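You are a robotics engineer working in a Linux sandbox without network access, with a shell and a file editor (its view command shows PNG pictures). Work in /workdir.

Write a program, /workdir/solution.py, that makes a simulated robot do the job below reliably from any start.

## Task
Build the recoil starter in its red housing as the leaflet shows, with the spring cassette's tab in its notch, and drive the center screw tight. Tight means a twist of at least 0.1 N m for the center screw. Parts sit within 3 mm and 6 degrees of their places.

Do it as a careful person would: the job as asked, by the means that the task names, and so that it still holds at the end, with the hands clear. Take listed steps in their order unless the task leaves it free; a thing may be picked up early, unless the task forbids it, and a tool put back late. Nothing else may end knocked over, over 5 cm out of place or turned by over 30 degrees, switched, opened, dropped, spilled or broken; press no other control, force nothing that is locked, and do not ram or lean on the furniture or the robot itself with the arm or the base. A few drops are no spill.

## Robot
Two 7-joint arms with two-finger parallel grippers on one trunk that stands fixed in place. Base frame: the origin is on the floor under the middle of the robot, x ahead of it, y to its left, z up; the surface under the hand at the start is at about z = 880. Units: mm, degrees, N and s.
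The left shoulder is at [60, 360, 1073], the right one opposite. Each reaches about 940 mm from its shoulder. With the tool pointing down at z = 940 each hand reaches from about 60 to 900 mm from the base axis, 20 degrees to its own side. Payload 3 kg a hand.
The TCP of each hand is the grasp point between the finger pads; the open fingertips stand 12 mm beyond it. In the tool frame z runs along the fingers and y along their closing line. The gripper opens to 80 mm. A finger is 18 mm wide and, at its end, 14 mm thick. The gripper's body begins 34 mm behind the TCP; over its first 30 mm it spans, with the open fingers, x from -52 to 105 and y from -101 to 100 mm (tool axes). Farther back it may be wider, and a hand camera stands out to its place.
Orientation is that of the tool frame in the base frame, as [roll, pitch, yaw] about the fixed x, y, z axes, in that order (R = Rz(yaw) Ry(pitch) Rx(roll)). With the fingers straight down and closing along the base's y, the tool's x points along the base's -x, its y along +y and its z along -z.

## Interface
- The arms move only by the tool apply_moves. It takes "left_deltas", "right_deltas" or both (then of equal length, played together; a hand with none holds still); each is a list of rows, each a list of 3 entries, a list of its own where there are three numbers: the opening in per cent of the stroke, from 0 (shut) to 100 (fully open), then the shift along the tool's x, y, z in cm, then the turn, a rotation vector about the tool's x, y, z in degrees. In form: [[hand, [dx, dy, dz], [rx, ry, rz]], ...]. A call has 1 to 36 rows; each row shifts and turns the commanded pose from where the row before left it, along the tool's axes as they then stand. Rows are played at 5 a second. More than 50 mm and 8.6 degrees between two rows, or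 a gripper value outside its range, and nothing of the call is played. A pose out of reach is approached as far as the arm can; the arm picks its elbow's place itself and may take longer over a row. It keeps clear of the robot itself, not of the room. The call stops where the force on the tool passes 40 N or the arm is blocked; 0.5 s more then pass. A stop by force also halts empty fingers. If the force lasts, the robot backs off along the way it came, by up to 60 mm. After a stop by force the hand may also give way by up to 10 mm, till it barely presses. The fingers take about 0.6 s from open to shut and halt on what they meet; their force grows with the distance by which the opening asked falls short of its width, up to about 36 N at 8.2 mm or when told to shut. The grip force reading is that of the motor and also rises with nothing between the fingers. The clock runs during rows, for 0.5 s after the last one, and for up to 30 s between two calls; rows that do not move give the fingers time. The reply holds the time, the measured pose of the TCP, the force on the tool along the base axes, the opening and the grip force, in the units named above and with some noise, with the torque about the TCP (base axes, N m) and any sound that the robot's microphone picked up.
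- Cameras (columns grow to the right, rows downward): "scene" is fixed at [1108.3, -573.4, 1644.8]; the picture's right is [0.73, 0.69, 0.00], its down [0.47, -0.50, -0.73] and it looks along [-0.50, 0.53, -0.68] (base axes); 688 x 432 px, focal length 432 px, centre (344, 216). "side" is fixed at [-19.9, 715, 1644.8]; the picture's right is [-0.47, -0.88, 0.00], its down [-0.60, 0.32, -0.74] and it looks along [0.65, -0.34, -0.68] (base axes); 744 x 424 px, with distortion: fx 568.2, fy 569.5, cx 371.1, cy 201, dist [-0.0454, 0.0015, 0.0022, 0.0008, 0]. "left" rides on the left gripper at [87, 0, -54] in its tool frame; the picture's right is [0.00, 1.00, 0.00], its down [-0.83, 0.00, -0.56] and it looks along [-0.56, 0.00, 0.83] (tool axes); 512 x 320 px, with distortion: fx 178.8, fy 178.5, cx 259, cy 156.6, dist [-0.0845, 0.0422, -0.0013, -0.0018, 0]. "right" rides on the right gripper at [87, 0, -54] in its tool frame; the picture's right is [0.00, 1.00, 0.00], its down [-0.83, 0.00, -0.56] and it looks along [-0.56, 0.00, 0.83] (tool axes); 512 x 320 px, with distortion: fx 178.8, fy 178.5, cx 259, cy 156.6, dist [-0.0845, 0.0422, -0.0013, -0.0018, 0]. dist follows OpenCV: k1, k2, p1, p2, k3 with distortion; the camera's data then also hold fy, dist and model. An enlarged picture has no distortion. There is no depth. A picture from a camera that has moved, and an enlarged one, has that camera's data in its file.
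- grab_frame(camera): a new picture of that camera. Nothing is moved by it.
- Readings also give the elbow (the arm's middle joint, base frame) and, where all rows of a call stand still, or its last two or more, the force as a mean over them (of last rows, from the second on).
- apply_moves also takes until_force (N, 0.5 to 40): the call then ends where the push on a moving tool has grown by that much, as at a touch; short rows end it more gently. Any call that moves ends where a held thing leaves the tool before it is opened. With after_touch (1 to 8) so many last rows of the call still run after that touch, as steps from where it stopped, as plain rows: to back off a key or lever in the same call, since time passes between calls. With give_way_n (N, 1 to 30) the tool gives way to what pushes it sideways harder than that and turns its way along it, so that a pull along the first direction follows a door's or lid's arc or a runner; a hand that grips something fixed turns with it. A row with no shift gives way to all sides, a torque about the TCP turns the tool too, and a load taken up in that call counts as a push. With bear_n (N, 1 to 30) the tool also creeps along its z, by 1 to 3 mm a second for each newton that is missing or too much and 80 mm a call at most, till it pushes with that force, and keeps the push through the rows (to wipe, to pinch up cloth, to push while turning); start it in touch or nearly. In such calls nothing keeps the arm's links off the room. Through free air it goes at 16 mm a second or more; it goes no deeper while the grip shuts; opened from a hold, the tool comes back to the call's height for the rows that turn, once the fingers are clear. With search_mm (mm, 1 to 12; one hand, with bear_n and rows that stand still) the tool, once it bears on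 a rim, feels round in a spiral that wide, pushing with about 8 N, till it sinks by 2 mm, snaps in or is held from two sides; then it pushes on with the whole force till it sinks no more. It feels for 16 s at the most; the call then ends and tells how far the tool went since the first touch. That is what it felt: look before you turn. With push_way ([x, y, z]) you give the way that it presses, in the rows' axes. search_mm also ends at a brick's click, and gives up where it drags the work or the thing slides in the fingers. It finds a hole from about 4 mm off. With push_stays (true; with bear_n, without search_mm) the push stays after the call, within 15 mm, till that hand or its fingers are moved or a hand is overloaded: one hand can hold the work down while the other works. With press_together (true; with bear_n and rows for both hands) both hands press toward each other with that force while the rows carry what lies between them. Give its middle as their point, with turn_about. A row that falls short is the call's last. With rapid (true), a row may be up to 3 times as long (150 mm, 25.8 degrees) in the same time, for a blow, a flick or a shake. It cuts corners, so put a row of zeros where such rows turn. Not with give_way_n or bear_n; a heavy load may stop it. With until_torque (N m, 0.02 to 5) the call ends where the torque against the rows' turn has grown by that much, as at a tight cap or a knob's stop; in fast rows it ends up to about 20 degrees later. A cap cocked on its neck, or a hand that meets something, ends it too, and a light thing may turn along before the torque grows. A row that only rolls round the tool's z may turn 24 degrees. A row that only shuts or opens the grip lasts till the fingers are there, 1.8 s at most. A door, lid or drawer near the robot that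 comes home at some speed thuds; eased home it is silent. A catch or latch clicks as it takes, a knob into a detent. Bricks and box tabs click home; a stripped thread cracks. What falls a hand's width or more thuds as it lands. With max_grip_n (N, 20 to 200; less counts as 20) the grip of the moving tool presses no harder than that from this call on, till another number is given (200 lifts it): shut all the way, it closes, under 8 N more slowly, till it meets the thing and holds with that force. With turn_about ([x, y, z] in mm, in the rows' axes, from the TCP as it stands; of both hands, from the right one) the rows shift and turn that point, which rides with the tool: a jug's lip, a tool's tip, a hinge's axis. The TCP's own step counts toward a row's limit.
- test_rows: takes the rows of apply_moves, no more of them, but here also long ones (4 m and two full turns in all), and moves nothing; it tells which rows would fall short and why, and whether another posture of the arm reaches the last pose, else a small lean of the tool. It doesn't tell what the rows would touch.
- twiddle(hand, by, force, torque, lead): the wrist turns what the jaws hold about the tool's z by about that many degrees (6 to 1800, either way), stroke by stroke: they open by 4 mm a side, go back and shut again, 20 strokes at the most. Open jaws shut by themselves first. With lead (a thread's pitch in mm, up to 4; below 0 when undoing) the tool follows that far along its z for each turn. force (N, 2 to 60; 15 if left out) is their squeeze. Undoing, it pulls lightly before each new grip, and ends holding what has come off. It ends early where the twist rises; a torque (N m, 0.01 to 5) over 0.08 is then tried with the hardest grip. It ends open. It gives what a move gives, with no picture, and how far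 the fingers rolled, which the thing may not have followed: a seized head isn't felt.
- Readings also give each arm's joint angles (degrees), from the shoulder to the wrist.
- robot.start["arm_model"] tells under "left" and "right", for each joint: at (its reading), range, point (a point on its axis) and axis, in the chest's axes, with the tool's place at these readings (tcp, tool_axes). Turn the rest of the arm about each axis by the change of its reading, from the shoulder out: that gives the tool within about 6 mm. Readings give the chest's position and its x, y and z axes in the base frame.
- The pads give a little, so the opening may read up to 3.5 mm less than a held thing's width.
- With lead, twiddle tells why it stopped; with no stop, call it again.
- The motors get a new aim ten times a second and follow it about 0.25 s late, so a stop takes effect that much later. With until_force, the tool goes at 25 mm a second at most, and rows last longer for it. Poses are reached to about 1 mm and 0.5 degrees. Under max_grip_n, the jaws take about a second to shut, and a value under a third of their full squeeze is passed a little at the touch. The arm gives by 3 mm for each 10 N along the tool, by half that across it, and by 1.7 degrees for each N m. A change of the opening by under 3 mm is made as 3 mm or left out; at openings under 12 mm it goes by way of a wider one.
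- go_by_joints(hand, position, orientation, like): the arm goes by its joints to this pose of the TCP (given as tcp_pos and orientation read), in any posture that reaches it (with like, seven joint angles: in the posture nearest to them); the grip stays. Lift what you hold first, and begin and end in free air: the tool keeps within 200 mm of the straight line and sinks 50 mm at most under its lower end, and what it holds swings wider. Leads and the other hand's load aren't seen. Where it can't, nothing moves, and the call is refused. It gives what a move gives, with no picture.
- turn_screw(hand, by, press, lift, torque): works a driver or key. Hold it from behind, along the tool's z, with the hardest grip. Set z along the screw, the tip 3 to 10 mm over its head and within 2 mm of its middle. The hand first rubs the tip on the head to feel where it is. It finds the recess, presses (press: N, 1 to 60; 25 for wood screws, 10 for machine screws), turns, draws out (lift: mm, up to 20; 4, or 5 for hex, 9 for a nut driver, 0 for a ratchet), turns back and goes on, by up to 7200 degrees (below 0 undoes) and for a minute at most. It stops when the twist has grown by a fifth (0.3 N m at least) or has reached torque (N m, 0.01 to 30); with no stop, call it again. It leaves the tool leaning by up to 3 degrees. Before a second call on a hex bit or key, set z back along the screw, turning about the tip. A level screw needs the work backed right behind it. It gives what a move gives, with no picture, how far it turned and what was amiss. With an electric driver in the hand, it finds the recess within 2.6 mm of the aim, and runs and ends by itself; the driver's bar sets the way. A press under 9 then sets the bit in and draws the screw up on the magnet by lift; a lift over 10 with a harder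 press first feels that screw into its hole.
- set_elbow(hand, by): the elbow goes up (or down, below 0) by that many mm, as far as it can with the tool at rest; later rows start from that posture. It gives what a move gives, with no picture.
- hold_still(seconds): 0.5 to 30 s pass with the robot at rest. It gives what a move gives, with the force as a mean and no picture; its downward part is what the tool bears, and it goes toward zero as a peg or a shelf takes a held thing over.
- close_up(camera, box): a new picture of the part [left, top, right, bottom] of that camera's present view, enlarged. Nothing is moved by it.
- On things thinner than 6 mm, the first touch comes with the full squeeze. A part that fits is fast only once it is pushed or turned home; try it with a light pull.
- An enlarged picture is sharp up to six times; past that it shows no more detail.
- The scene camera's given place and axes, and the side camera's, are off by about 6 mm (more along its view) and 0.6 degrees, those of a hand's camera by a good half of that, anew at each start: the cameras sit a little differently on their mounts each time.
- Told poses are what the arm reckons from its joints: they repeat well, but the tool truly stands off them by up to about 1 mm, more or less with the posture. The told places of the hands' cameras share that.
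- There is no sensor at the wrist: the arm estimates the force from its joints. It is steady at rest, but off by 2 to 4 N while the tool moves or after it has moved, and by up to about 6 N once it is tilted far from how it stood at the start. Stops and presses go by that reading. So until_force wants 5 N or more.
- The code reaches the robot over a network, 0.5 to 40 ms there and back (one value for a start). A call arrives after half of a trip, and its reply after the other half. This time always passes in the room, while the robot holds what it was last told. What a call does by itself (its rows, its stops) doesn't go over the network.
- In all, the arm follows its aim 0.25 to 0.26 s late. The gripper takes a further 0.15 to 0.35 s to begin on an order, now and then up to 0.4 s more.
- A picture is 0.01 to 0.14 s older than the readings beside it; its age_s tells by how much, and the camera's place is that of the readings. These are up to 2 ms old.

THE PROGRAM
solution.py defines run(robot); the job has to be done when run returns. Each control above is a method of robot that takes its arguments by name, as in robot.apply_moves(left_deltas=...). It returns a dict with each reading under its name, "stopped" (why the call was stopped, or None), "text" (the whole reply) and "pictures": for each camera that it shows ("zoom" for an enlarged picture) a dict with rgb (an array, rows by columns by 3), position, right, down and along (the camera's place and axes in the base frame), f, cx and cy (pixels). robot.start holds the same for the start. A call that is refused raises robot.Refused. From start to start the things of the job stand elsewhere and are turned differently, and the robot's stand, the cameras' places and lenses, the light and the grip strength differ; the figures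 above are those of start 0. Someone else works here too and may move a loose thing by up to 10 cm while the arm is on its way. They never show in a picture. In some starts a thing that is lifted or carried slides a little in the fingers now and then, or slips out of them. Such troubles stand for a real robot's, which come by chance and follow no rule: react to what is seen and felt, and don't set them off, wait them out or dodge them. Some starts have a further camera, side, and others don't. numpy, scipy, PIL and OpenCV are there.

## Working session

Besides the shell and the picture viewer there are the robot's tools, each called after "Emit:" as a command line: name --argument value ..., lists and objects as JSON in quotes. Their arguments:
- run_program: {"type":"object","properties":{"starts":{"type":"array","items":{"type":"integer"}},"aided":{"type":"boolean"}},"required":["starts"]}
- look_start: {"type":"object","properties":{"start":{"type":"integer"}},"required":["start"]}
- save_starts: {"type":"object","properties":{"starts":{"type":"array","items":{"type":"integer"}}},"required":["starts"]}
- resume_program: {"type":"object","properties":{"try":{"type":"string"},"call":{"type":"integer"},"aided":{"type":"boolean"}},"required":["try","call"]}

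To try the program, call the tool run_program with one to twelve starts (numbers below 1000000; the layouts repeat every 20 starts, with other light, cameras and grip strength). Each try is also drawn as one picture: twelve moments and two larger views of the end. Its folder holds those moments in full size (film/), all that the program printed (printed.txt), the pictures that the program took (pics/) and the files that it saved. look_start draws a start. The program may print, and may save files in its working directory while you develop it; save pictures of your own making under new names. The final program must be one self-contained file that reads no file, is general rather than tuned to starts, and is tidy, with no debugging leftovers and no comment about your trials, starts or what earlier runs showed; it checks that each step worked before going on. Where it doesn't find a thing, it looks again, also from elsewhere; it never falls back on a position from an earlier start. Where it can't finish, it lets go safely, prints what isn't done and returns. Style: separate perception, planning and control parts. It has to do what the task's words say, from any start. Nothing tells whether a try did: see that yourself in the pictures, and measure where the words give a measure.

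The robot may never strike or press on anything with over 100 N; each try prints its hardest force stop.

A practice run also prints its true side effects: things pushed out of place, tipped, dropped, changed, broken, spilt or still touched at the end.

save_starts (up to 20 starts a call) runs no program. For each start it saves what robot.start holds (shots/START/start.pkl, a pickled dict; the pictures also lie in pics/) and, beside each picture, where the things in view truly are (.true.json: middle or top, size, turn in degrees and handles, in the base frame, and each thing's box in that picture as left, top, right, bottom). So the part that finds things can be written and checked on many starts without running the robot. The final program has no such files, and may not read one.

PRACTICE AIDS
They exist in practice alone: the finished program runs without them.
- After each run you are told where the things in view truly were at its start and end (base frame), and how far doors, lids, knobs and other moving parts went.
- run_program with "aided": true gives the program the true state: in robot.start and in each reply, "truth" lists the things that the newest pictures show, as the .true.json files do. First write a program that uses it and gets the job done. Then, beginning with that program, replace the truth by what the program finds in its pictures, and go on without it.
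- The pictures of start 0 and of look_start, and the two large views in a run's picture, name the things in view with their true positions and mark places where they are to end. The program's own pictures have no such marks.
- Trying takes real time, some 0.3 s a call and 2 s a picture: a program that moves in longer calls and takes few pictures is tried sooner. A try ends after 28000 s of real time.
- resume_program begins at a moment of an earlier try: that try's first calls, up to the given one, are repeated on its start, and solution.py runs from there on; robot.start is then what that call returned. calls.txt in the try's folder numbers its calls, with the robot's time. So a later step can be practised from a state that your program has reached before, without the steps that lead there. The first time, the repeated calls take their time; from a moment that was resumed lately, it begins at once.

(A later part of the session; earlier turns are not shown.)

```bash
cd /workdir; cat dev/src/d_plan.py
```

```text
# ---------------------------------------------------------------------------
# Planning: what is where, and which poses the hands take
# ---------------------------------------------------------------------------

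TABLE_HEIGHT = 880.0
LOOKOUT_HEIGHT = 170.0   # of the TCP over the board, for searching
CLEAR_HEIGHT = 80.0      # over the board, an empty hand passes all of the kit
APPROACH = 28.0          # from this far off a grasp gets its last look
SPARE = 12.0             # the open fingers are this much wider than what they take
STROKE = 96.0            # the driver's turn at one go
TIGHT = 0.35             # the twist that the screw is seen to bear in the end
LEANS = [*range(-180, -30, 10), *range(-30, 30, 5), *range(30, 180, 10)]
PAD_SPOTS = lattice((0, -3, 3, -6, 6), (2.5, 4, 5.5, 8))  # off the pad's middle line, and back from its tip


@dataclass(eq=False)
class Item:
    """One thing on the bench: its seat on another thing, and where it was last seen."""
    part: Part
    base: 'Item' = None
    seat: np.ndarray = None
    pose: np.ndarray = None
    seated: bool = False
    whereabouts: np.ndarray = None  # where to begin searching when it is not at its pose
    refused: list = field(default_factory=list)  # tool poses from which it could not be taken

    @property
    def middle(self):
        return point_in(self.pose, self.part.shape.middle)

    def goal(self, like):
        """Its seated pose; of equivalent ones, the one nearest to the given pose."""
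        goal = self.base.pose @ self.seat
        spin = azimuth((inverse(goal) @ levelled(like))[:3, 0])
        period = self.part.period
        return goal @ spun(round(spin / period) * period if period else spin)

    def sits(self):
        goal = self.goal(self.pose)
        return length(self.middle - point_in(goal, self.part.shape.middle)) < 2 and difference(goal, self.pose)[1] < 4


class Bench:
    """The things of the job, in the leaflet's order."""

    def __init__(self):
        self.housing = Item(HOUSING, seated=True)
        self.cassette = Item(CASSETTE, self.housing, pose(5 * UP))
        self.reel = Item(REEL, self.housing, pose(15 * UP))
        self.collar = Item(COLLAR, self.housing, pose(38 * UP))
        self.pawls = [Item(PAWL, self.reel, spun(spin) @ pose([*-PAWL_HOLE, 22.75])) for spin in (0, 180)]
        self.plate = Item(PLATE, self.housing, pose(48 * UP))
        self.screw = Item(SCREW, self.plate, pose(3 * UP))
        self.driver = Item(DRIVER)
        self.steps = [self.cassette, self.reel, self.collar, *self.pawls, self.plate, self.screw]
        self.items = [self.housing, *self.steps, self.driver]

    @property
    def level(self):
        """The height of the board."""
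        return TABLE_HEIGHT if self.housing.pose is None else origin(self.housing.pose)[2]

    @property
    def top(self):
        """The height of what is built so far."""
        return max((origin(item.pose)[2] + item.part.shape.hull[:, 2].max() for item in self.items
                    if item.seated and item.pose is not None), default=self.level + CLEAR_HEIGHT)

    @property
    def thread_left(self):
        """The gap between the screw's head and the plate."""
        return max(0.0, origin(self.screw.pose)[2] + HEAD_UNDERSIDE - origin(self.plate.pose)[2] - PLATE_TOP)

    def share_out_pawls(self):
        """The pawl nearer to the housing goes in first."""
        poses = sorted((pawl.pose for pawl in self.pawls),
                       key=lambda frame: np.inf if frame is None else difference(frame, self.housing.pose)[0])
        for pawl, frame in zip(self.pawls, poses):
            pawl.pose = frame

    def besides(self, *left_out):
        """The shapes and poses of the known things, but for these."""
        return [(item.part.shape, item.pose) for item in self.items if item.pose is not None and item not in left_out]

    def update_assembly(self, item, frame):
        """Takes a new pose of one seated thing; the others shift with it."""
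        shift = origin(frame) - origin(item.pose)
        for other in self.items:
            if other.seated:
                other.pose = shifted(other.pose, shift)
        item.pose = frame


class Reach:
    """What one arm can reach, from the robot's own model of it."""

    def __init__(self, start, side):
        model = start['arm_model'][side]
        joints, pointing = np.array(model['point']), np.array(model['tool_axes'])[2]
        wrist = joints[4] - model['tcp']
        self.shoulder = np.array(start['chest position']) + joints[0] @ np.array(start['chest axes'])
        self.side = np.sign(joints[0][1])
        self.span = length(joints[3] - joints[0]) + length(joints[4] - joints[3])
        self.wrist_back, self.wrist_aside = abs(wrist @ pointing), length(np.cross(wrist, pointing))
        self.sense = np.sign(np.dot(model['axis'][6], pointing))
        self.limits = model['range'][6]

    def _flange(self, position, pointing):
        """From the shoulder to the back of the hand, and its direction across the hand."""
        arm = position - self.wrist_back * pointing - self.shoulder
        return arm, unit(arm - np.sum(arm * pointing, -1, keepdims=True) * pointing)

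    def margin(self, tools):
        """How much farther the arm could stretch."""
        arm, outward = self._flange(origin(tools), axis(tools))
        return self.span - length(arm - self.wrist_aside * outward)

    def twist(self, tools):
        """About what the last joint reads."""
        outward = self._flange(origin(tools), axis(tools))[1]
        across = np.einsum('...i,...ij->...j', outward, tools[..., :3, :3]) * [-1, 1, 0]
        return wrapped(self.sense * azimuth(across), np.mean(self.limits))

    def tool(self, position, pointing, twist):
        outward = self._flange(position, pointing)[1]
        x = -heading(self.sense * twist)[:2] @ [outward, np.cross(pointing, outward)]
        frame = pose(position)
        frame[:3, :3] = np.column_stack([x, np.cross(pointing, x), pointing])
        return frame

    def strain(self, tools, rise=0.0):
        """A cost of holding the tool so and of rising from there; infinite out of reach."""
        margin = np.minimum(self.margin(tools), self.margin(shifted(tools, rise * UP)))
        twist = self.twist(tools)
        cost = (np.maximum(14 - margin, 0) / 8) ** 2 + (twist / 130) ** 2
        return np.where((margin > 2) & (twist > self.limits[0] + 2) & (twist < self.limits[1] - 2), cost, np.inf)

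    def within(self, tool):
        """The tool pose, drawn toward the shoulder until it is in reach."""
        while self.margin(tool) < 3:
            tool = shifted(tool, unit(self.shoulder - origin(tool)) * [2, 2, 0])
        return tool

    def viewpoint(self, point, height, aside=0.0):
        """A tool pose at this height from which the camera sees the point clear of the fingers."""
        yaw = azimuth(point - self.shoulder)
        position = np.array([*point[:2], height]) + heading(yaw + 90) * aside
        return self.within(pointing_down(position, yaw - aside / 3))

    def route(self, start, end, floor, load=np.zeros((0, 3))):
        """Poses from start to end on which the hand and its load stay above the floor and the wrist unwinds."""
        points = np.vstack([finger_points(FULL_OPENING), PALM_POINTS, load])
        twists = self.twist(start), self.twist(end)
        count = int(max(difference(start, end)[0] / 60, abs(twists[1] - twists[0]) / 24, angle_between(axis(start), axis(end)) / 12)) + 1
        route = []
        for share in np.linspace(0, 1, count + 1):
            position, pointing, twist = ((1 - share) * a + share * b for a, b in
                                         ((origin(start), origin(end)), (axis(start), axis(end)), twists))
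            tool = self.tool(position, unit(pointing), twist)
            route.append(self.within(shifted(tool, max(0, floor - placed(tool, points)[:, 2].min()) * UP)))
        return route + [end]


def clearance(tools, points, things, floor):
    """For each tool pose, how far its points stay from the things and from the floor; 10 at most."""
    world = placed(tools, points)
    gaps = np.minimum(world[..., 2] - floor, 10)
    for shape, frame in things:
        near = length(world - point_in(frame, shape.middle)) < shape.radius + 10
        gaps[near] = np.minimum(gaps[near], -shape.depth(placed(inverse(frame), world[near])))
    return gaps.min(-1, initial=10)


class Grasps:
    """All grasps by one jaw of a part: tool poses in the part's frame, by closing direction and kind."""

    def __init__(self, part, jaw):
        self.width = jaw.width
        closings = heading(np.arange(0, 360, 15)) if jaw.direction is None else np.outer((1, -1), jaw.direction)
        pointing = X if abs(closings[0, 2]) > 0.9 else -UP
        square = pose(np.tile(jaw.point, (len(closings), 1)))
        square[:, :3, :3] = np.stack(np.broadcast_arrays(np.cross(closings, pointing), closings, pointing), -1)
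        kinds = np.array([(lean, *spot) for lean in LEANS if abs(lean) <= jaw.lean for spot in PAD_SPOTS])
        lean, offset, depth = kinds.T
        self.tools = square[:, None] @ pose(turn=np.outer(lean, Y)) @ pose(np.outer(offset, X) + np.outer(depth - FINGERTIP, UP))
        self.costs = np.tile(((8 - depth) / 3.5) ** 2 + (offset / 3.5) ** 2, (len(closings), 1))
        self.itself = [(part.shape, np.eye(4))]

    def cost_at(self, reach, frame, things, floor, spare, rise, steepest):
        """A cost for each grasp with the part in this pose; infinite where it cannot be done."""
        tools = frame @ self.tools
        tilts = angle_between(axis(tools), -UP)
        costs = np.where(tilts <= steepest, self.costs + (tilts / 12) ** 2 + reach.strain(tools, rise), np.inf)
        open_ = np.isfinite(costs)
        tools = tools[open_]
        palm = np.minimum(clearance(tools, PALM_POINTS, things, floor), clearance(self.tools[open_], PALM_POINTS, self.itself, -np.inf))
        fingers = np.minimum(clearance(tools, finger_points(self.width + spare), things, floor),
                             clearance(self.tools[open_], finger_points(self.width + 6), self.itself, -np.inf))
        fingers = np.minimum(fingers, clearance(tools, finger_points(self.width), things, floor))
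        overhang = placed(tools, PALM_POINTS)[..., 0].max(-1, initial=-np.inf) - origin(tools)[:, 0]
        crowding = (np.maximum(3 - fingers, 0) / 1.4) ** 2 + ((10 - palm) / 4) ** 2 + (np.maximum(overhang - 60, 0) / 50) ** 2
        costs[open_] += np.where((fingers > 0.2) & (palm > 4), crowding, np.inf)
        return costs


@dataclass
class Transfer:
    """How a part gets from where it is to a goal: by which arm, held how, and let go in which pose."""
    side: str
    grasp: np.ndarray
    width: float
    goal: np.ndarray
    cost: float


def cheapest(options):
    return min((option for option in options if np.isfinite(option.cost)), key=lambda option: option.cost, default=None)


class Planner:
    def __init__(self, start, bench):
        self.bench = bench
        self.reach = {side: Reach(start, side) for side in ('left', 'right')}

    def nearer_arm(self, point):
        return min(self.reach, key=lambda side: length(point - self.reach[side].shoulder))

    def in_reach(self, point):
        return point[0] > 300 and any(reach.margin(pointing_down(point)) > 0 for reach in self.reach.values())

    @property
    def straight_ahead(self):
        return np.mean([reach.shoulder + 0.9 * reach.span * X for reach in self.reach.values()], 0)

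    def parking(self, side):
        reach = self.reach[side]
        return pointing_down([reach.shoulder[0] + 470, reach.shoulder[1] - reach.side * 50, self.bench.level + 200])

    def lookouts(self, centre):
        """Places over which to search, from the centre outward, as far as an arm gets."""
        spots = np.array([*centre[:2], self.bench.level]) + lattice((0, -150, -300), (0, -190, 190, -380, 380, -570, 570), (0,))
        spots = [spot for spot in spots if spot[0] > 350 and abs(spot[1]) < 460]
        return sorted(spots, key=lambda spot: length((spot - centre)[:2]))

    def obstacles(self, item):
        return [*self.bench.besides(item), (JOB_BOARD, levelled(self.bench.housing.pose))]

    def floor_under(self, item, frame):
        return min(self.bench.level, placed(frame, item.part.at_rest(frame).hull)[:, 2].min())

    def taking(self, item, grasps, side):
        """The costs of taking the item from where it lies."""
        things = self.obstacles(item)
        costs = grasps.cost_at(self.reach[side], item.pose, things, self.floor_under(item, item.pose), SPARE, APPROACH + 25, 48)
        for tool in item.refused:
            distance, angle = difference(tool, (item.pose @ grasps.tools).reshape(-1, 4, 4))
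            costs += 6 * np.exp(-(distance / 4) ** 2 - (angle / 25) ** 2).reshape(costs.shape)
        return costs

    def leaving(self, item, grasps, side, goal, steepest):
        """The costs of leaving the item at the goal; a round part may be spun, and the spins are given too."""
        rise = max(self.bench.top + 8 - placed(goal, item.part.shape.hull)[:, 2].min(), 15)
        costs = grasps.cost_at(self.reach[side], goal, self.obstacles(item), self.bench.level, 5, rise, steepest)
        spins = np.zeros(costs.shape)
        if item.part.period == 0:
            spins = (costs.argmin(0) - np.arange(len(costs))[:, None]) * 360 / len(costs)
            costs = np.broadcast_to(costs.min(0), costs.shape)
        return costs, spins

    def transfer(self, item, goal, steepest=30):
        """The best way for one hand to bring the item to the goal, if there is one."""
        options = []
        for jaw, side in itertools.product(item.part.jaws, self.reach):
            grasps = Grasps(item.part, jaw)
            costs = self.taking(item, grasps, side)
            if np.isfinite(costs).any():
                leaving, spins = self.leaving(item, grasps, side, goal, steepest)
                costs = costs + leaving
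                best = np.unravel_index(costs.argmin(), costs.shape)
                options.append(Transfer(side, grasps.tools[best], jaw.width, goal @ spun(spins[best]), costs[best]))
        return cheapest(options)

    def over_screw(self, side):
        """The upright tool pose whose fingertips go round the screw's head."""
        head = point_in(self.bench.screw.pose, (HEAD_UNDERSIDE + 1.3) * UP)
        return pointing_down(head + FINGERTIP * UP, azimuth(head - self.reach[side].shoulder))

    def driving(self):
        """The best way to take the driver and stand it on the screw, at the start of a stroke."""
        head, options = point_in(self.bench.screw.pose, HEAD_TOP * UP), []
        grasps = Grasps(DRIVER, DRIVING_JAW)
        for side, reach in self.reach.items():
            costs = self.taking(self.bench.driver, grasps, side)
            grasp = grasps.tools[np.unravel_index(costs.argmin(), costs.shape)]
            yaw = azimuth(head - reach.shoulder) - 15 * reach.side + STROKE / 2
            goal = pose(head) @ spun(yaw - azimuth(axis(grasp)))
            strain = reach.strain(goal @ spun([0, -STROKE]) @ grasp, 20).sum()
            options.append(Transfer(side, grasp, DRIVING_JAW.width, goal, costs.min() + strain))
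        return cheapest(options)

    def side_views(self, side, point):
        """Two tool poses from which a hand sees a point that the other hand stands over."""
        reach = self.reach[side]
        bearings = azimuth(reach.shoulder - point) - reach.side * np.array([15, 52])
        return [reach.within(pointing_down(point + heading(bearing) * away + 80 * UP, bearing + 180, 12))
                for bearing, away in zip(bearings, (160, 190))]
```

```bash
cd /workdir; cat dev/src/e_control.py
```

```text
# ---------------------------------------------------------------------------
# Control: the arms, and the steps of the job
# ---------------------------------------------------------------------------

ATTEMPTS = 6
LIKELY = 0.3     # a wide view's likeness that is worth a closer look
CERTAIN = 0.5    # the support at which a fitted pose is believed
FAINT = 0.35     # below this support, a thing is not where it was expected
ASIDES = (-55, 55)
PECKS = np.vstack([np.zeros(3), 0.7 * heading(np.array([0, 120, 240])), 1.3 * heading(np.array([60, 180, 300]))])


class Setback(Exception):
    """Something went wrong that another attempt may mend."""


class Unfinished(Exception):
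    """The job cannot go on."""


class Body:
    """The robot, with the newest of each of its readings."""

    def __init__(self, robot):
        self.robot, self.readings = robot, dict(robot.start)

    def call(self, control, **arguments):
        try:
            reply = getattr(self.robot, control)(**arguments)
        except self.robot.Refused as refusal:
            raise Setback(f'{control} was refused: {refusal}') from refusal
        self.readings.update(reply)
        return reply


@dataclass
class Hold:
    """What a hand holds: its pose in the tool frame, the opening on it, and where it came from."""
    item: Item
    frame: np.ndarray
    opening: float
    source: np.ndarray


class Arm:
    """One arm with its gripper and its camera."""

    def __init__(self, body, side):
        self.body, self.side = body, side
        self.lens = body.robot.start['pictures'][side]
        self.told_mount = inverse(self.pose) @ camera_pose(self.lens)
        self.mount, self.white = self.told_mount, None
        self.aim, self.gap, self.hold = self.pose, self.opening, None

    def reading(self, name):
        return self.body.readings[f'{self.side}_{name}']

    @property
    def pose(self):
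        turn = Rotation.from_euler('xyz', self.reading('orientation'), degrees=True)
        return pose(self.reading('tcp_pos'), turn.as_rotvec(degrees=True))

    @property
    def opening(self):
        return self.reading('opening')

    def row(self, shift=(0, 0, 0), turn=(0, 0, 0)):
        return [float(min(100, 100 * self.gap / FULL_OPENING)), [float(v) / 10 for v in shift], [float(v) for v in turn]]

    def play(self, rows, **options):
        """Plays rows and tells why they stopped, if they did; a lost load is a setback."""
        reply = self.body.call('apply_moves', **{f'{self.side}_deltas': rows}, **options)
        stopped = reply['stopped']
        if stopped or 'out of reach' in reply['text'] or 'bear_n' in options:
            self.aim = self.pose
        if self.hold and (self.opening < self.hold.opening - 4 or 'left the tool' in (stopped or '')):
            item, self.hold = self.hold.item, None
            item.pose = None
            item.whereabouts = origin(self.pose)
            raise Setback(f'the {item.part.name} slipped out of the fingers')
        return stopped

    def move(self, *tools, step=40.0, swing=8.0, **options):
        """Goes through these tool poses in straight lines; the step and the swing are per row."""
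        legs = []
        for start, end in zip((self.aim, *tools), tools):
            shift, turn = origin(end) - origin(start), turn_of(inverse(start) @ end)
            count = int(max(length(shift) / step, length(turn) / swing)) + 1
            legs += [shifted(start @ pose(turn=turn * share), shift * share) for share in np.arange(1, count + 1) / count]
        for first in range(0, len(legs), 36):
            chunk = legs[first:first + 36]
            steps = [inverse(start) @ end for start, end in zip([self.aim, *chunk], chunk)]
            self.aim = chunk[-1]
            stopped = self.play([self.row(origin(change), turn_of(change)) for change in steps], **options)
            if stopped:
                return stopped
        return None

    def shift(self, offset, **options):
        return self.move(shifted(self.aim, offset), **options)

    def settle(self, tool, point=FINGERTIP * UP):
        """Goes to a pose and works off the error at one point of the tool.

        Each correction comes with a small rise, which frees the joints' friction.
        """
        self.move(tool, step=12)
        for _ in range(5):
            miss, turn = point_in(tool, point) - point_in(self.pose, point), turn_of(tool @ inverse(self.pose))
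            if length(miss[:2]) < 0.25 and abs(miss[2]) < 0.6 and length(turn) < 0.6:
                break
            better = shifted(turned(self.aim, 0.7 * turn * (length(turn) > 0.3), point_in(self.aim, point)), 0.7 * miss)
            self.move(shifted(better, 3 * UP), better)
        if difference(self.pose, tool)[0] > 3:
            raise Setback(f'the {self.side} hand did not get to its place')
        self.aim = tool

    def grip(self, gap):
        """Opens or shuts the fingers and waits till they stand still."""
        self.gap = gap
        for _ in range(4):
            before = self.opening
            self.play([self.row()] * 3)
            if abs(self.opening - before) < 0.3 or abs(self.opening - gap) < 1:
                break

    def release(self, gap):
        self.hold = None
        self.grip(gap)

    def twiddle(self, turns, lead):
        """Turns what stands between the fingers; tells whether it became too hard."""
        reply = self.body.call('twiddle', hand=self.side, by=float(360 * turns), lead=lead, force=15)
        self.aim, self.gap = self.pose, self.opening
        return 'too hard' in reply['text']

    @property
    def torque(self):
        """The twist on the hand about the vertical."""
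        return self.reading('moment')[2]

    def picture(self, point, radius):
        """An enlarged picture of what is round a point."""
        local = point_in(inverse(self.pose @ self.mount), point)
        flat = np.clip(local[:2] / max(local[2], 20), -1.3, 1.3)
        k1, k2 = self.lens.get('dist', (0, 0))[:2]
        centre = [self.lens['cx'], self.lens['cy']] + self.lens['f'] * flat * (1 + k1 * flat @ flat + k2 * (flat @ flat) ** 2)
        size = np.array(self.lens['rgb'].shape[1::-1])
        half = size / 2 * np.clip(2 * radius * self.lens['f'] * np.hypot(1, flat[1]) / max(local[2], 20) / size[1], 1 / 6, 1)
        centre = np.clip(centre, half, size - half)
        box = [int(round(value)) for value in (*(centre - half), *(centre + half))]
        return self.body.call('close_up', camera=self.side, box=box)['pictures']['zoom']

    def view(self, point, radius):
        picture = self.picture(point, radius)
        tool = camera_pose(picture) @ inverse(self.told_mount)
        return View(picture, tool @ self.mount, self.white, [(finger_shape(self.opening), tool @ FINGER_AXES)])

    def calibrate(self):
        """Learns from the fingers how the camera sits; tells whether they showed well."""
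        pictures, openings = [], []
        for gap, sides in ((76, (-44, 44)), (18, (0,))):
            self.grip(gap)
            pictures += [self.picture(point_in(self.pose, (0, side, 2)), 16.5) for side in sides]
            openings += [self.opening] * len(sides)
        self.mount, self.white, support = calibrate(pictures, openings, self.told_mount)
        self.gap = FULL_OPENING
        return support > CERTAIN


class Crew:
    """Both arms, on routes over the kit and out of each other's way."""

    def __init__(self, robot):
        self.body, self.bench = Body(robot), Bench()
        self.planner = Planner(robot.start, self.bench)
        self.arms = {side: Arm(self.body, side) for side in self.planner.reach}

    def reach(self, arm):
        return self.planner.reach[arm.side]

    def other(self, arm):
        return next(other for other in self.arms.values() if other is not arm)

    def nearer(self, point):
        return self.arms[self.planner.nearer_arm(point)]

    def travel(self, arm, tool, alone=True):
        """Rises, crosses over to a tool pose and sinks to it."""
        if alone:
            self.park(self.other(arm))
        load = placed(arm.hold.frame, arm.hold.item.part.shape.hull) if arm.hold else np.zeros((0, 3))
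        route = self.reach(arm).route(arm.aim, tool, self.bench.top + 10, load)
        pace = {'step': 25, 'swing': 5} if arm.hold else {}
        for leg, options in ((route[:1], {'step': 15}), (route[1:-1], pace), (route[-1:], {'step': 10})):
            if difference(arm.aim, leg[-1])[0] + difference(arm.aim, leg[-1])[1] > 1.5 and arm.move(*leg, **options):
                raise Setback(f'the {arm.side} hand met something on its way')

    def park(self, arm):
        place = self.planner.parking(arm.side)
        if difference(arm.aim, place)[0] > 30:
            self.travel(arm, place, alone=False)


class Scout:
    """Moves the cameras about, and keeps the bench's poses up to date."""

    def __init__(self, crew):
        self.crew, self.bench, self.planner = crew, crew.bench, crew.planner

    def calibrate(self):
        for arm in self.crew.arms.values():
            for yaw, lean in ((0, -30), (40, -10), (-40, -10)):
                self.crew.travel(arm, pointing_down(origin(self.planner.parking(arm.side)), yaw, lean), alone=False)
                if arm.calibrate():
                    break

    def views(self, arm, point, radii, height=CLEAR_HEIGHT + FINGERTIP, asides=ASIDES):
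        """Views of a point, of each radius, from each side."""
        views = []
        for aside in asides:
            self.crew.travel(arm, self.crew.reach(arm).viewpoint(point, self.bench.level + height, aside))
            views += [arm.view(point, radius) for radius in radii]
        return views

    def overview(self, spot):
        return self.views(self.crew.nearer(spot), spot, [130], LOOKOUT_HEIGHT, [0])[0]

    def examine(self, item, frame):
        """Has a close look at what seems to be the item in this pose; tells whether it is."""
        part, middle = item.part, point_in(frame, item.part.shape.middle)
        views = self.views(self.crew.nearer(middle), middle, [min(part.shape.radius + 15, 115)])
        found = identify(part, views, frame, self.bench.besides(item))
        if found.support < CERTAIN:
            return False
        item.pose = oriented_housing(views, found.pose) if part is HOUSING else found.pose
        return True

    def search(self, item, spots):
        """Looks over these spots until the item is found."""
        item.pose, dismissed = None, []
        for spot in spots:
            for frame, score in guess(item.part, self.overview(spot), self.bench.level, self.bench.besides(item))[:3]:
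                if score > LIKELY and all(difference(frame, other)[0] > 8 for other in dismissed):
                    if self.examine(item, frame):
                        return
                    dismissed.append(frame)
        raise Unfinished(f'the {item.part.name} is nowhere to be seen')

    def locate(self, item):
        """Finds the item where it was last seen, or else round about."""
        if item.pose is not None:
            item.whereabouts = item.middle
            if self.examine(item, item.pose):
                return
        self.search(item, self.planner.lookouts(origin(self.bench.housing.pose) if item.whereabouts is None else item.whereabouts))

    def survey(self):
        """Finds the housing, and roughly all that lies beside it."""
        picture = self.crew.body.robot.start['pictures']['scene']
        hints = guess(HOUSING, View(picture, camera_pose(picture), np.full(3, 200)), TABLE_HEIGHT, [])
        spots = [origin(frame) for frame, _ in hints if self.planner.in_reach(origin(frame))]
        self.search(self.bench.housing, spots[:2] + self.planner.lookouts(self.planner.straight_ahead))
        views = [self.overview(origin(self.bench.housing.pose) + side * 200 * Y) for side in (1, -1)]
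        for item in sorted(self.bench.items[1:], key=lambda item: -item.part.shape.radius):
            guesses = [pair for view in views for pair in guess(item.part, view, self.bench.level, self.bench.besides(item))]
            frame, score = max(guesses, key=lambda pair: pair[1], default=(None, 0))
            item.pose = frame if score > LIKELY else None
        self.bench.share_out_pawls()

    def refit_base(self, item, views, frame):
        """Measures what the item sits on or is to sit on, with the item in this pose."""
        base, others = item.base, [*self.bench.besides(item.base, item), (item.part.shape, frame)]
        found = track(base.part.shape, views, levelled(base.pose), others, (1.5, 1.5, 0.3, 1.5 * bool(base.part.period)))
        if found.support > FAINT:
            self.bench.update_assembly(base, found.pose)

    def inspect(self, item):
        """Measures an item that was put on its seat, and what it sits on; tells whether it showed there."""
        part, housing, views = item.part, self.bench.housing, []
        for aside in ASIDES:
            pair = self.views(self.crew.nearer(item.middle), item.middle, (part.shape.radius + 10, 88), asides=[aside])
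            align(pair, HOUSING.shape, housing.pose, self.bench.besides(housing))
            views += pair
        if item.base is not housing:
            self.refit_base(item, views, item.pose)
        others = self.bench.besides(item)
        found = track(part.at_rest(item.pose), views, item.pose, others, (1.5, 2, 2, 3 * bool(part.period)))
        found = respun(part, views, found, others)
        item.pose = found.pose
        return found.support > CERTAIN

    def measure_held(self, arm, views, slack):
        item = arm.hold.item
        found = track(item.part.shape, views, arm.pose @ arm.hold.frame, self.bench.besides(item), slack)
        if found.support > FAINT:
            arm.hold.frame = inverse(arm.pose) @ found.pose

    def measure_fit(self, arm):
        """With an item held over its seat, measures both."""
        item = arm.hold.item
        frame = arm.pose @ arm.hold.frame
        views = [arm.view(origin(frame), max(item.part.shape.radius + 8, 22)),
                 arm.view(item.base.middle * [1, 1, 0] + origin(item.goal(frame)) * UP, min(item.base.part.shape.radius + 5, 85))]
        self.measure_held(arm, views, (1.2, 1, 2, 2 * (item.part.period > 0)))
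        self.refit_base(item, views, arm.pose @ arm.hold.frame)

    def measure_bit(self, arm):
        """With the other hand's camera, measures the held driver's tip against the screw's head."""
        helper, screw = self.crew.other(arm), self.bench.screw
        frame, views = arm.pose @ arm.hold.frame, []
        for tool in self.planner.side_views(helper.side, screw.middle):
            self.crew.travel(helper, tool, alone=False)
            views.append(helper.view(origin(frame) + 8 * UP, 38))
        plate = refine(PLATE.shape, views, self.bench.plate.pose, [(DRIVER.shape, frame)], (2, 2, 0.5, 0))
        bit = track(DRIVER.shape, views, frame, [], (4, 2, 1.5, 0))
        if min(plate.support, bit.support) < 0.25:
            raise Setback('the bit does not show over the screw')
        arm.hold.frame = inverse(arm.pose) @ shifted(bit.pose, origin(self.bench.plate.pose) - origin(plate.pose))


class Builder:
    """The steps of the job."""

    def __init__(self, robot):
        self.crew = Crew(robot)
        self.bench, self.planner, self.scout = self.crew.bench, self.crew.planner, Scout(self.crew)
        self.driver_home = None

    def steps(self):
        """What is to be done, in order: its name and the method that does it."""
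        return [('find the kit', self.find_kit),
                *((f'fit the {item.part.name}', partial(self.fit, item)) for item in self.bench.steps),
                ('run the screw in', self.run_in),
                ('drive the screw tight', self.tighten),
                ('put the screwdriver back', self.put_driver_back)]

    def persist(self, step):
        for _ in range(ATTEMPTS):
            try:
                return step()
            except Setback as setback:
                print(f'Trying again: {setback}.')
                self.let_go()
        raise Unfinished('too many attempts went wrong')

    def let_go(self):
        """Puts back whatever a hand still holds."""
        for arm in self.crew.arms.values():
            if arm.hold:
                with suppress(Setback):
                    self.set_down(arm, arm.hold.source)

    def withdraw(self):
        self.let_go()
        for arm in self.crew.arms.values():
            with suppress(Setback):
                self.crew.park(arm)

    def find_kit(self):
        self.scout.calibrate()
        self.scout.survey()

    def take(self, item, plan):
        """Picks the item up as planned, after a last look at it; returns the arm."""
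        arm, part = self.crew.arms[plan.side], item.part
        arm.gap = plan.width + SPARE
        above = shifted(item.pose @ plan.grasp, APPROACH * UP)
        self.crew.travel(arm, above)
        views = [arm.view(item.middle, min(part.shape.radius + 10, 100))]
        seen = track(part.at_rest(item.pose), views, item.pose, self.bench.besides(item), (1.2, 0.7, 0.5, 2 * (part.period > 0)))
        if seen.support < FAINT or difference(seen.pose, item.pose)[0] > 4:
            raise Setback(f'the {part.name} is no longer where it was')
        item.pose = seen.pose
        tool = item.pose @ plan.grasp
        arm.settle(shifted(tool, 14 * UP))
        if arm.move(tool, step=2, until_force=8):
            blocked = difference(arm.pose, tool)[0] > 3
            arm.shift((10 if blocked else 1) * UP)
            if blocked:
                item.refused.append(tool)
                raise Setback(f'the fingers did not get round the {part.name}')
        arm.grip(0)
        if not -4 < arm.opening - plan.width < 2:
            arm.grip(plan.width + SPARE)
            item.refused.append(tool)
            raise Setback(f'the fingers did not shut on the {part.name}')
        arm.hold = Hold(item, inverse(arm.pose) @ item.pose, arm.opening, item.pose)
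        item.pose, item.seated = None, False
        arm.shift(16 * UP, step=4)
        return arm

    def release(self, arm):
        """Opens a little and rises off the item."""
        item = arm.hold.item
        item.pose, item.refused = arm.pose @ arm.hold.frame, []
        arm.release(arm.hold.opening + 7)
        arm.shift(15 * UP, step=4)

    def set_down(self, arm, frame):
        tool = frame @ inverse(arm.hold.frame)
        self.crew.travel(arm, shifted(tool, 18 * UP))
        arm.settle(shifted(tool, 14 * UP))
        arm.move(shifted(tool, -4 * UP), step=2, until_force=6)
        self.release(arm)

    def insert(self, arm, goal):
        """Lines the held item up over its seat and pushes it home."""
        item = arm.hold.item
        self.crew.travel(arm, shifted(goal @ inverse(arm.hold.frame), (item.part.entry + 7) * UP))
        for peck in PECKS:
            self.scout.measure_fit(arm)
            goal = item.goal(arm.pose @ arm.hold.frame)
            tool = shifted(goal @ inverse(arm.hold.frame), peck)
            arm.settle(shifted(tool, (item.part.entry + 3) * UP), origin(arm.hold.frame))
            arm.move(shifted(tool, -3.5 * UP), step=1.5, until_force=8)
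            if origin(arm.pose @ arm.hold.frame)[2] < origin(goal)[2] + 1.6:
                return
            arm.move(shifted(tool, (item.part.entry + 7) * UP), step=4)
        raise Setback(f'the {item.part.name} does not go in')

    def fit(self, item):
        """Brings one part to its seat and checks that it sits there."""
        self.scout.locate(item)
        plan = self.planner.transfer(item, item.goal(item.pose))
        if plan is None:
            raise Unfinished(f'the {item.part.name} cannot be taken as it lies')
        arm = self.take(item, plan)
        self.insert(arm, plan.goal)
        self.release(arm)
        item.seated = True
        item.seated = self.scout.inspect(item) and item.sits()
        if not item.seated:
            raise Setback(f'the {item.part.name} does not sit in its place')

    def run_in(self):
        """Turns the screw down with the fingers."""
        arm = self.crew.nearer(self.bench.screw.middle)
        for _ in range(8):
            arm.gap = SCREW.jaws[0].width + 8
            self.crew.travel(arm, shifted(self.planner.over_screw(arm.side), 14 * UP))
            self.scout.refit_base(self.bench.screw, [arm.view(self.bench.plate.middle, 32)], self.bench.screw.pose)
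            left, tool = self.bench.thread_left, self.planner.over_screw(arm.side)
            arm.settle(shifted(tool, 7 * UP))
            arm.move(tool, step=2, until_force=8)
            hard = arm.twiddle(min(left / PITCH + 0.7, 2.7), PITCH)
            arm.shift(12 * UP, step=4)
            self.bench.screw.pose = shifted(self.bench.screw.pose, -min(left, 2.7 * PITCH) * UP)
            if not self.scout.inspect(self.bench.screw):
                raise Setback('the screw does not show in its hole')
            if self.bench.thread_left < (1.0 if hard else 0.3):
                return
        raise Unfinished('the screw does not run in')

    def tighten(self):
        driver = self.bench.driver
        self.scout.locate(driver)
        if self.driver_home is not None:
            self.put_driver_back()
        plan = self.planner.driving()
        if plan is None:
            raise Unfinished('the screwdriver cannot be taken as it lies')
        arm = self.take(driver, plan)
        self.driver_home = arm.hold.source
        for _ in range(8):
            self.stand_on_screw(arm, plan.goal)
            if self.stroke(arm):
                self.crew.park(self.crew.other(arm))
                return
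        raise Setback('the screw does not get tight')

    def stand_on_screw(self, arm, goal):
        """Sets the held driver upright, with its tip on the middle of the screw's head."""
        self.crew.travel(arm, shifted(goal @ inverse(arm.hold.frame), 14 * UP), alone=False)
        for _ in range(4):
            self.scout.measure_bit(arm)
            miss = origin(goal) - origin(arm.pose @ arm.hold.frame)
            arm.settle(shifted(goal @ inverse(arm.hold.frame), 5 * UP), origin(arm.hold.frame))
            if length(miss[:2]) < 1.2:
                break
        arm.shift(-12 * UP, step=1, until_force=6)

    def stroke(self, arm):
        """Turns the driver on under a light push and lifts it off; tells whether the screw was tight."""
        tip, down = origin(arm.hold.frame).tolist(), (-UP @ arm.pose[:3, :3]).tolist()

        def turn(angle):
            rows = [arm.row(turn=np.multiply(down, angle / 4))] * 4 + [arm.row()] * 2
            arm.play(rows, turn_about=tip, bear_n=10, push_way=down)
            return arm.torque

        idle = loaded = turn(0)
        for _ in range(round(STROKE / 6)):
            loaded = turn(6)
            if loaded > idle + 2.2 * TIGHT:
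                break
        turn(-6)
        arm.shift(18 * UP, step=2)
        return loaded - arm.torque > TIGHT

    def put_driver_back(self):
        driver, home = self.bench.driver, self.driver_home
        for _ in range(3):
            for arm in self.crew.arms.values():
                if arm.hold:
                    self.set_down(arm, home)
            self.scout.locate(driver)
            if length(driver.middle - point_in(home, DRIVER.shape.middle)) < 15 and angle_between(axis(driver.pose), axis(home)) < 10:
                return
            plan = self.planner.transfer(driver, home)
            if plan is None:
                raise Unfinished('the screwdriver cannot be taken as it lies')
            self.set_down(self.take(driver, plan), plan.goal)
        raise Unfinished('the screwdriver does not stay in its place')


def run(robot):
    builder = Builder(robot)
    steps = builder.steps()
    try:
        while steps:
            builder.persist(steps[0][1])
            del steps[0]
        print('The starter is built and its screw is tight.')
    except Unfinished as reason:
        print(f'Stopped: {reason}. Not done: {", ".join(name for name, _ in steps)}.')
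    finally:
        builder.withdraw()
```

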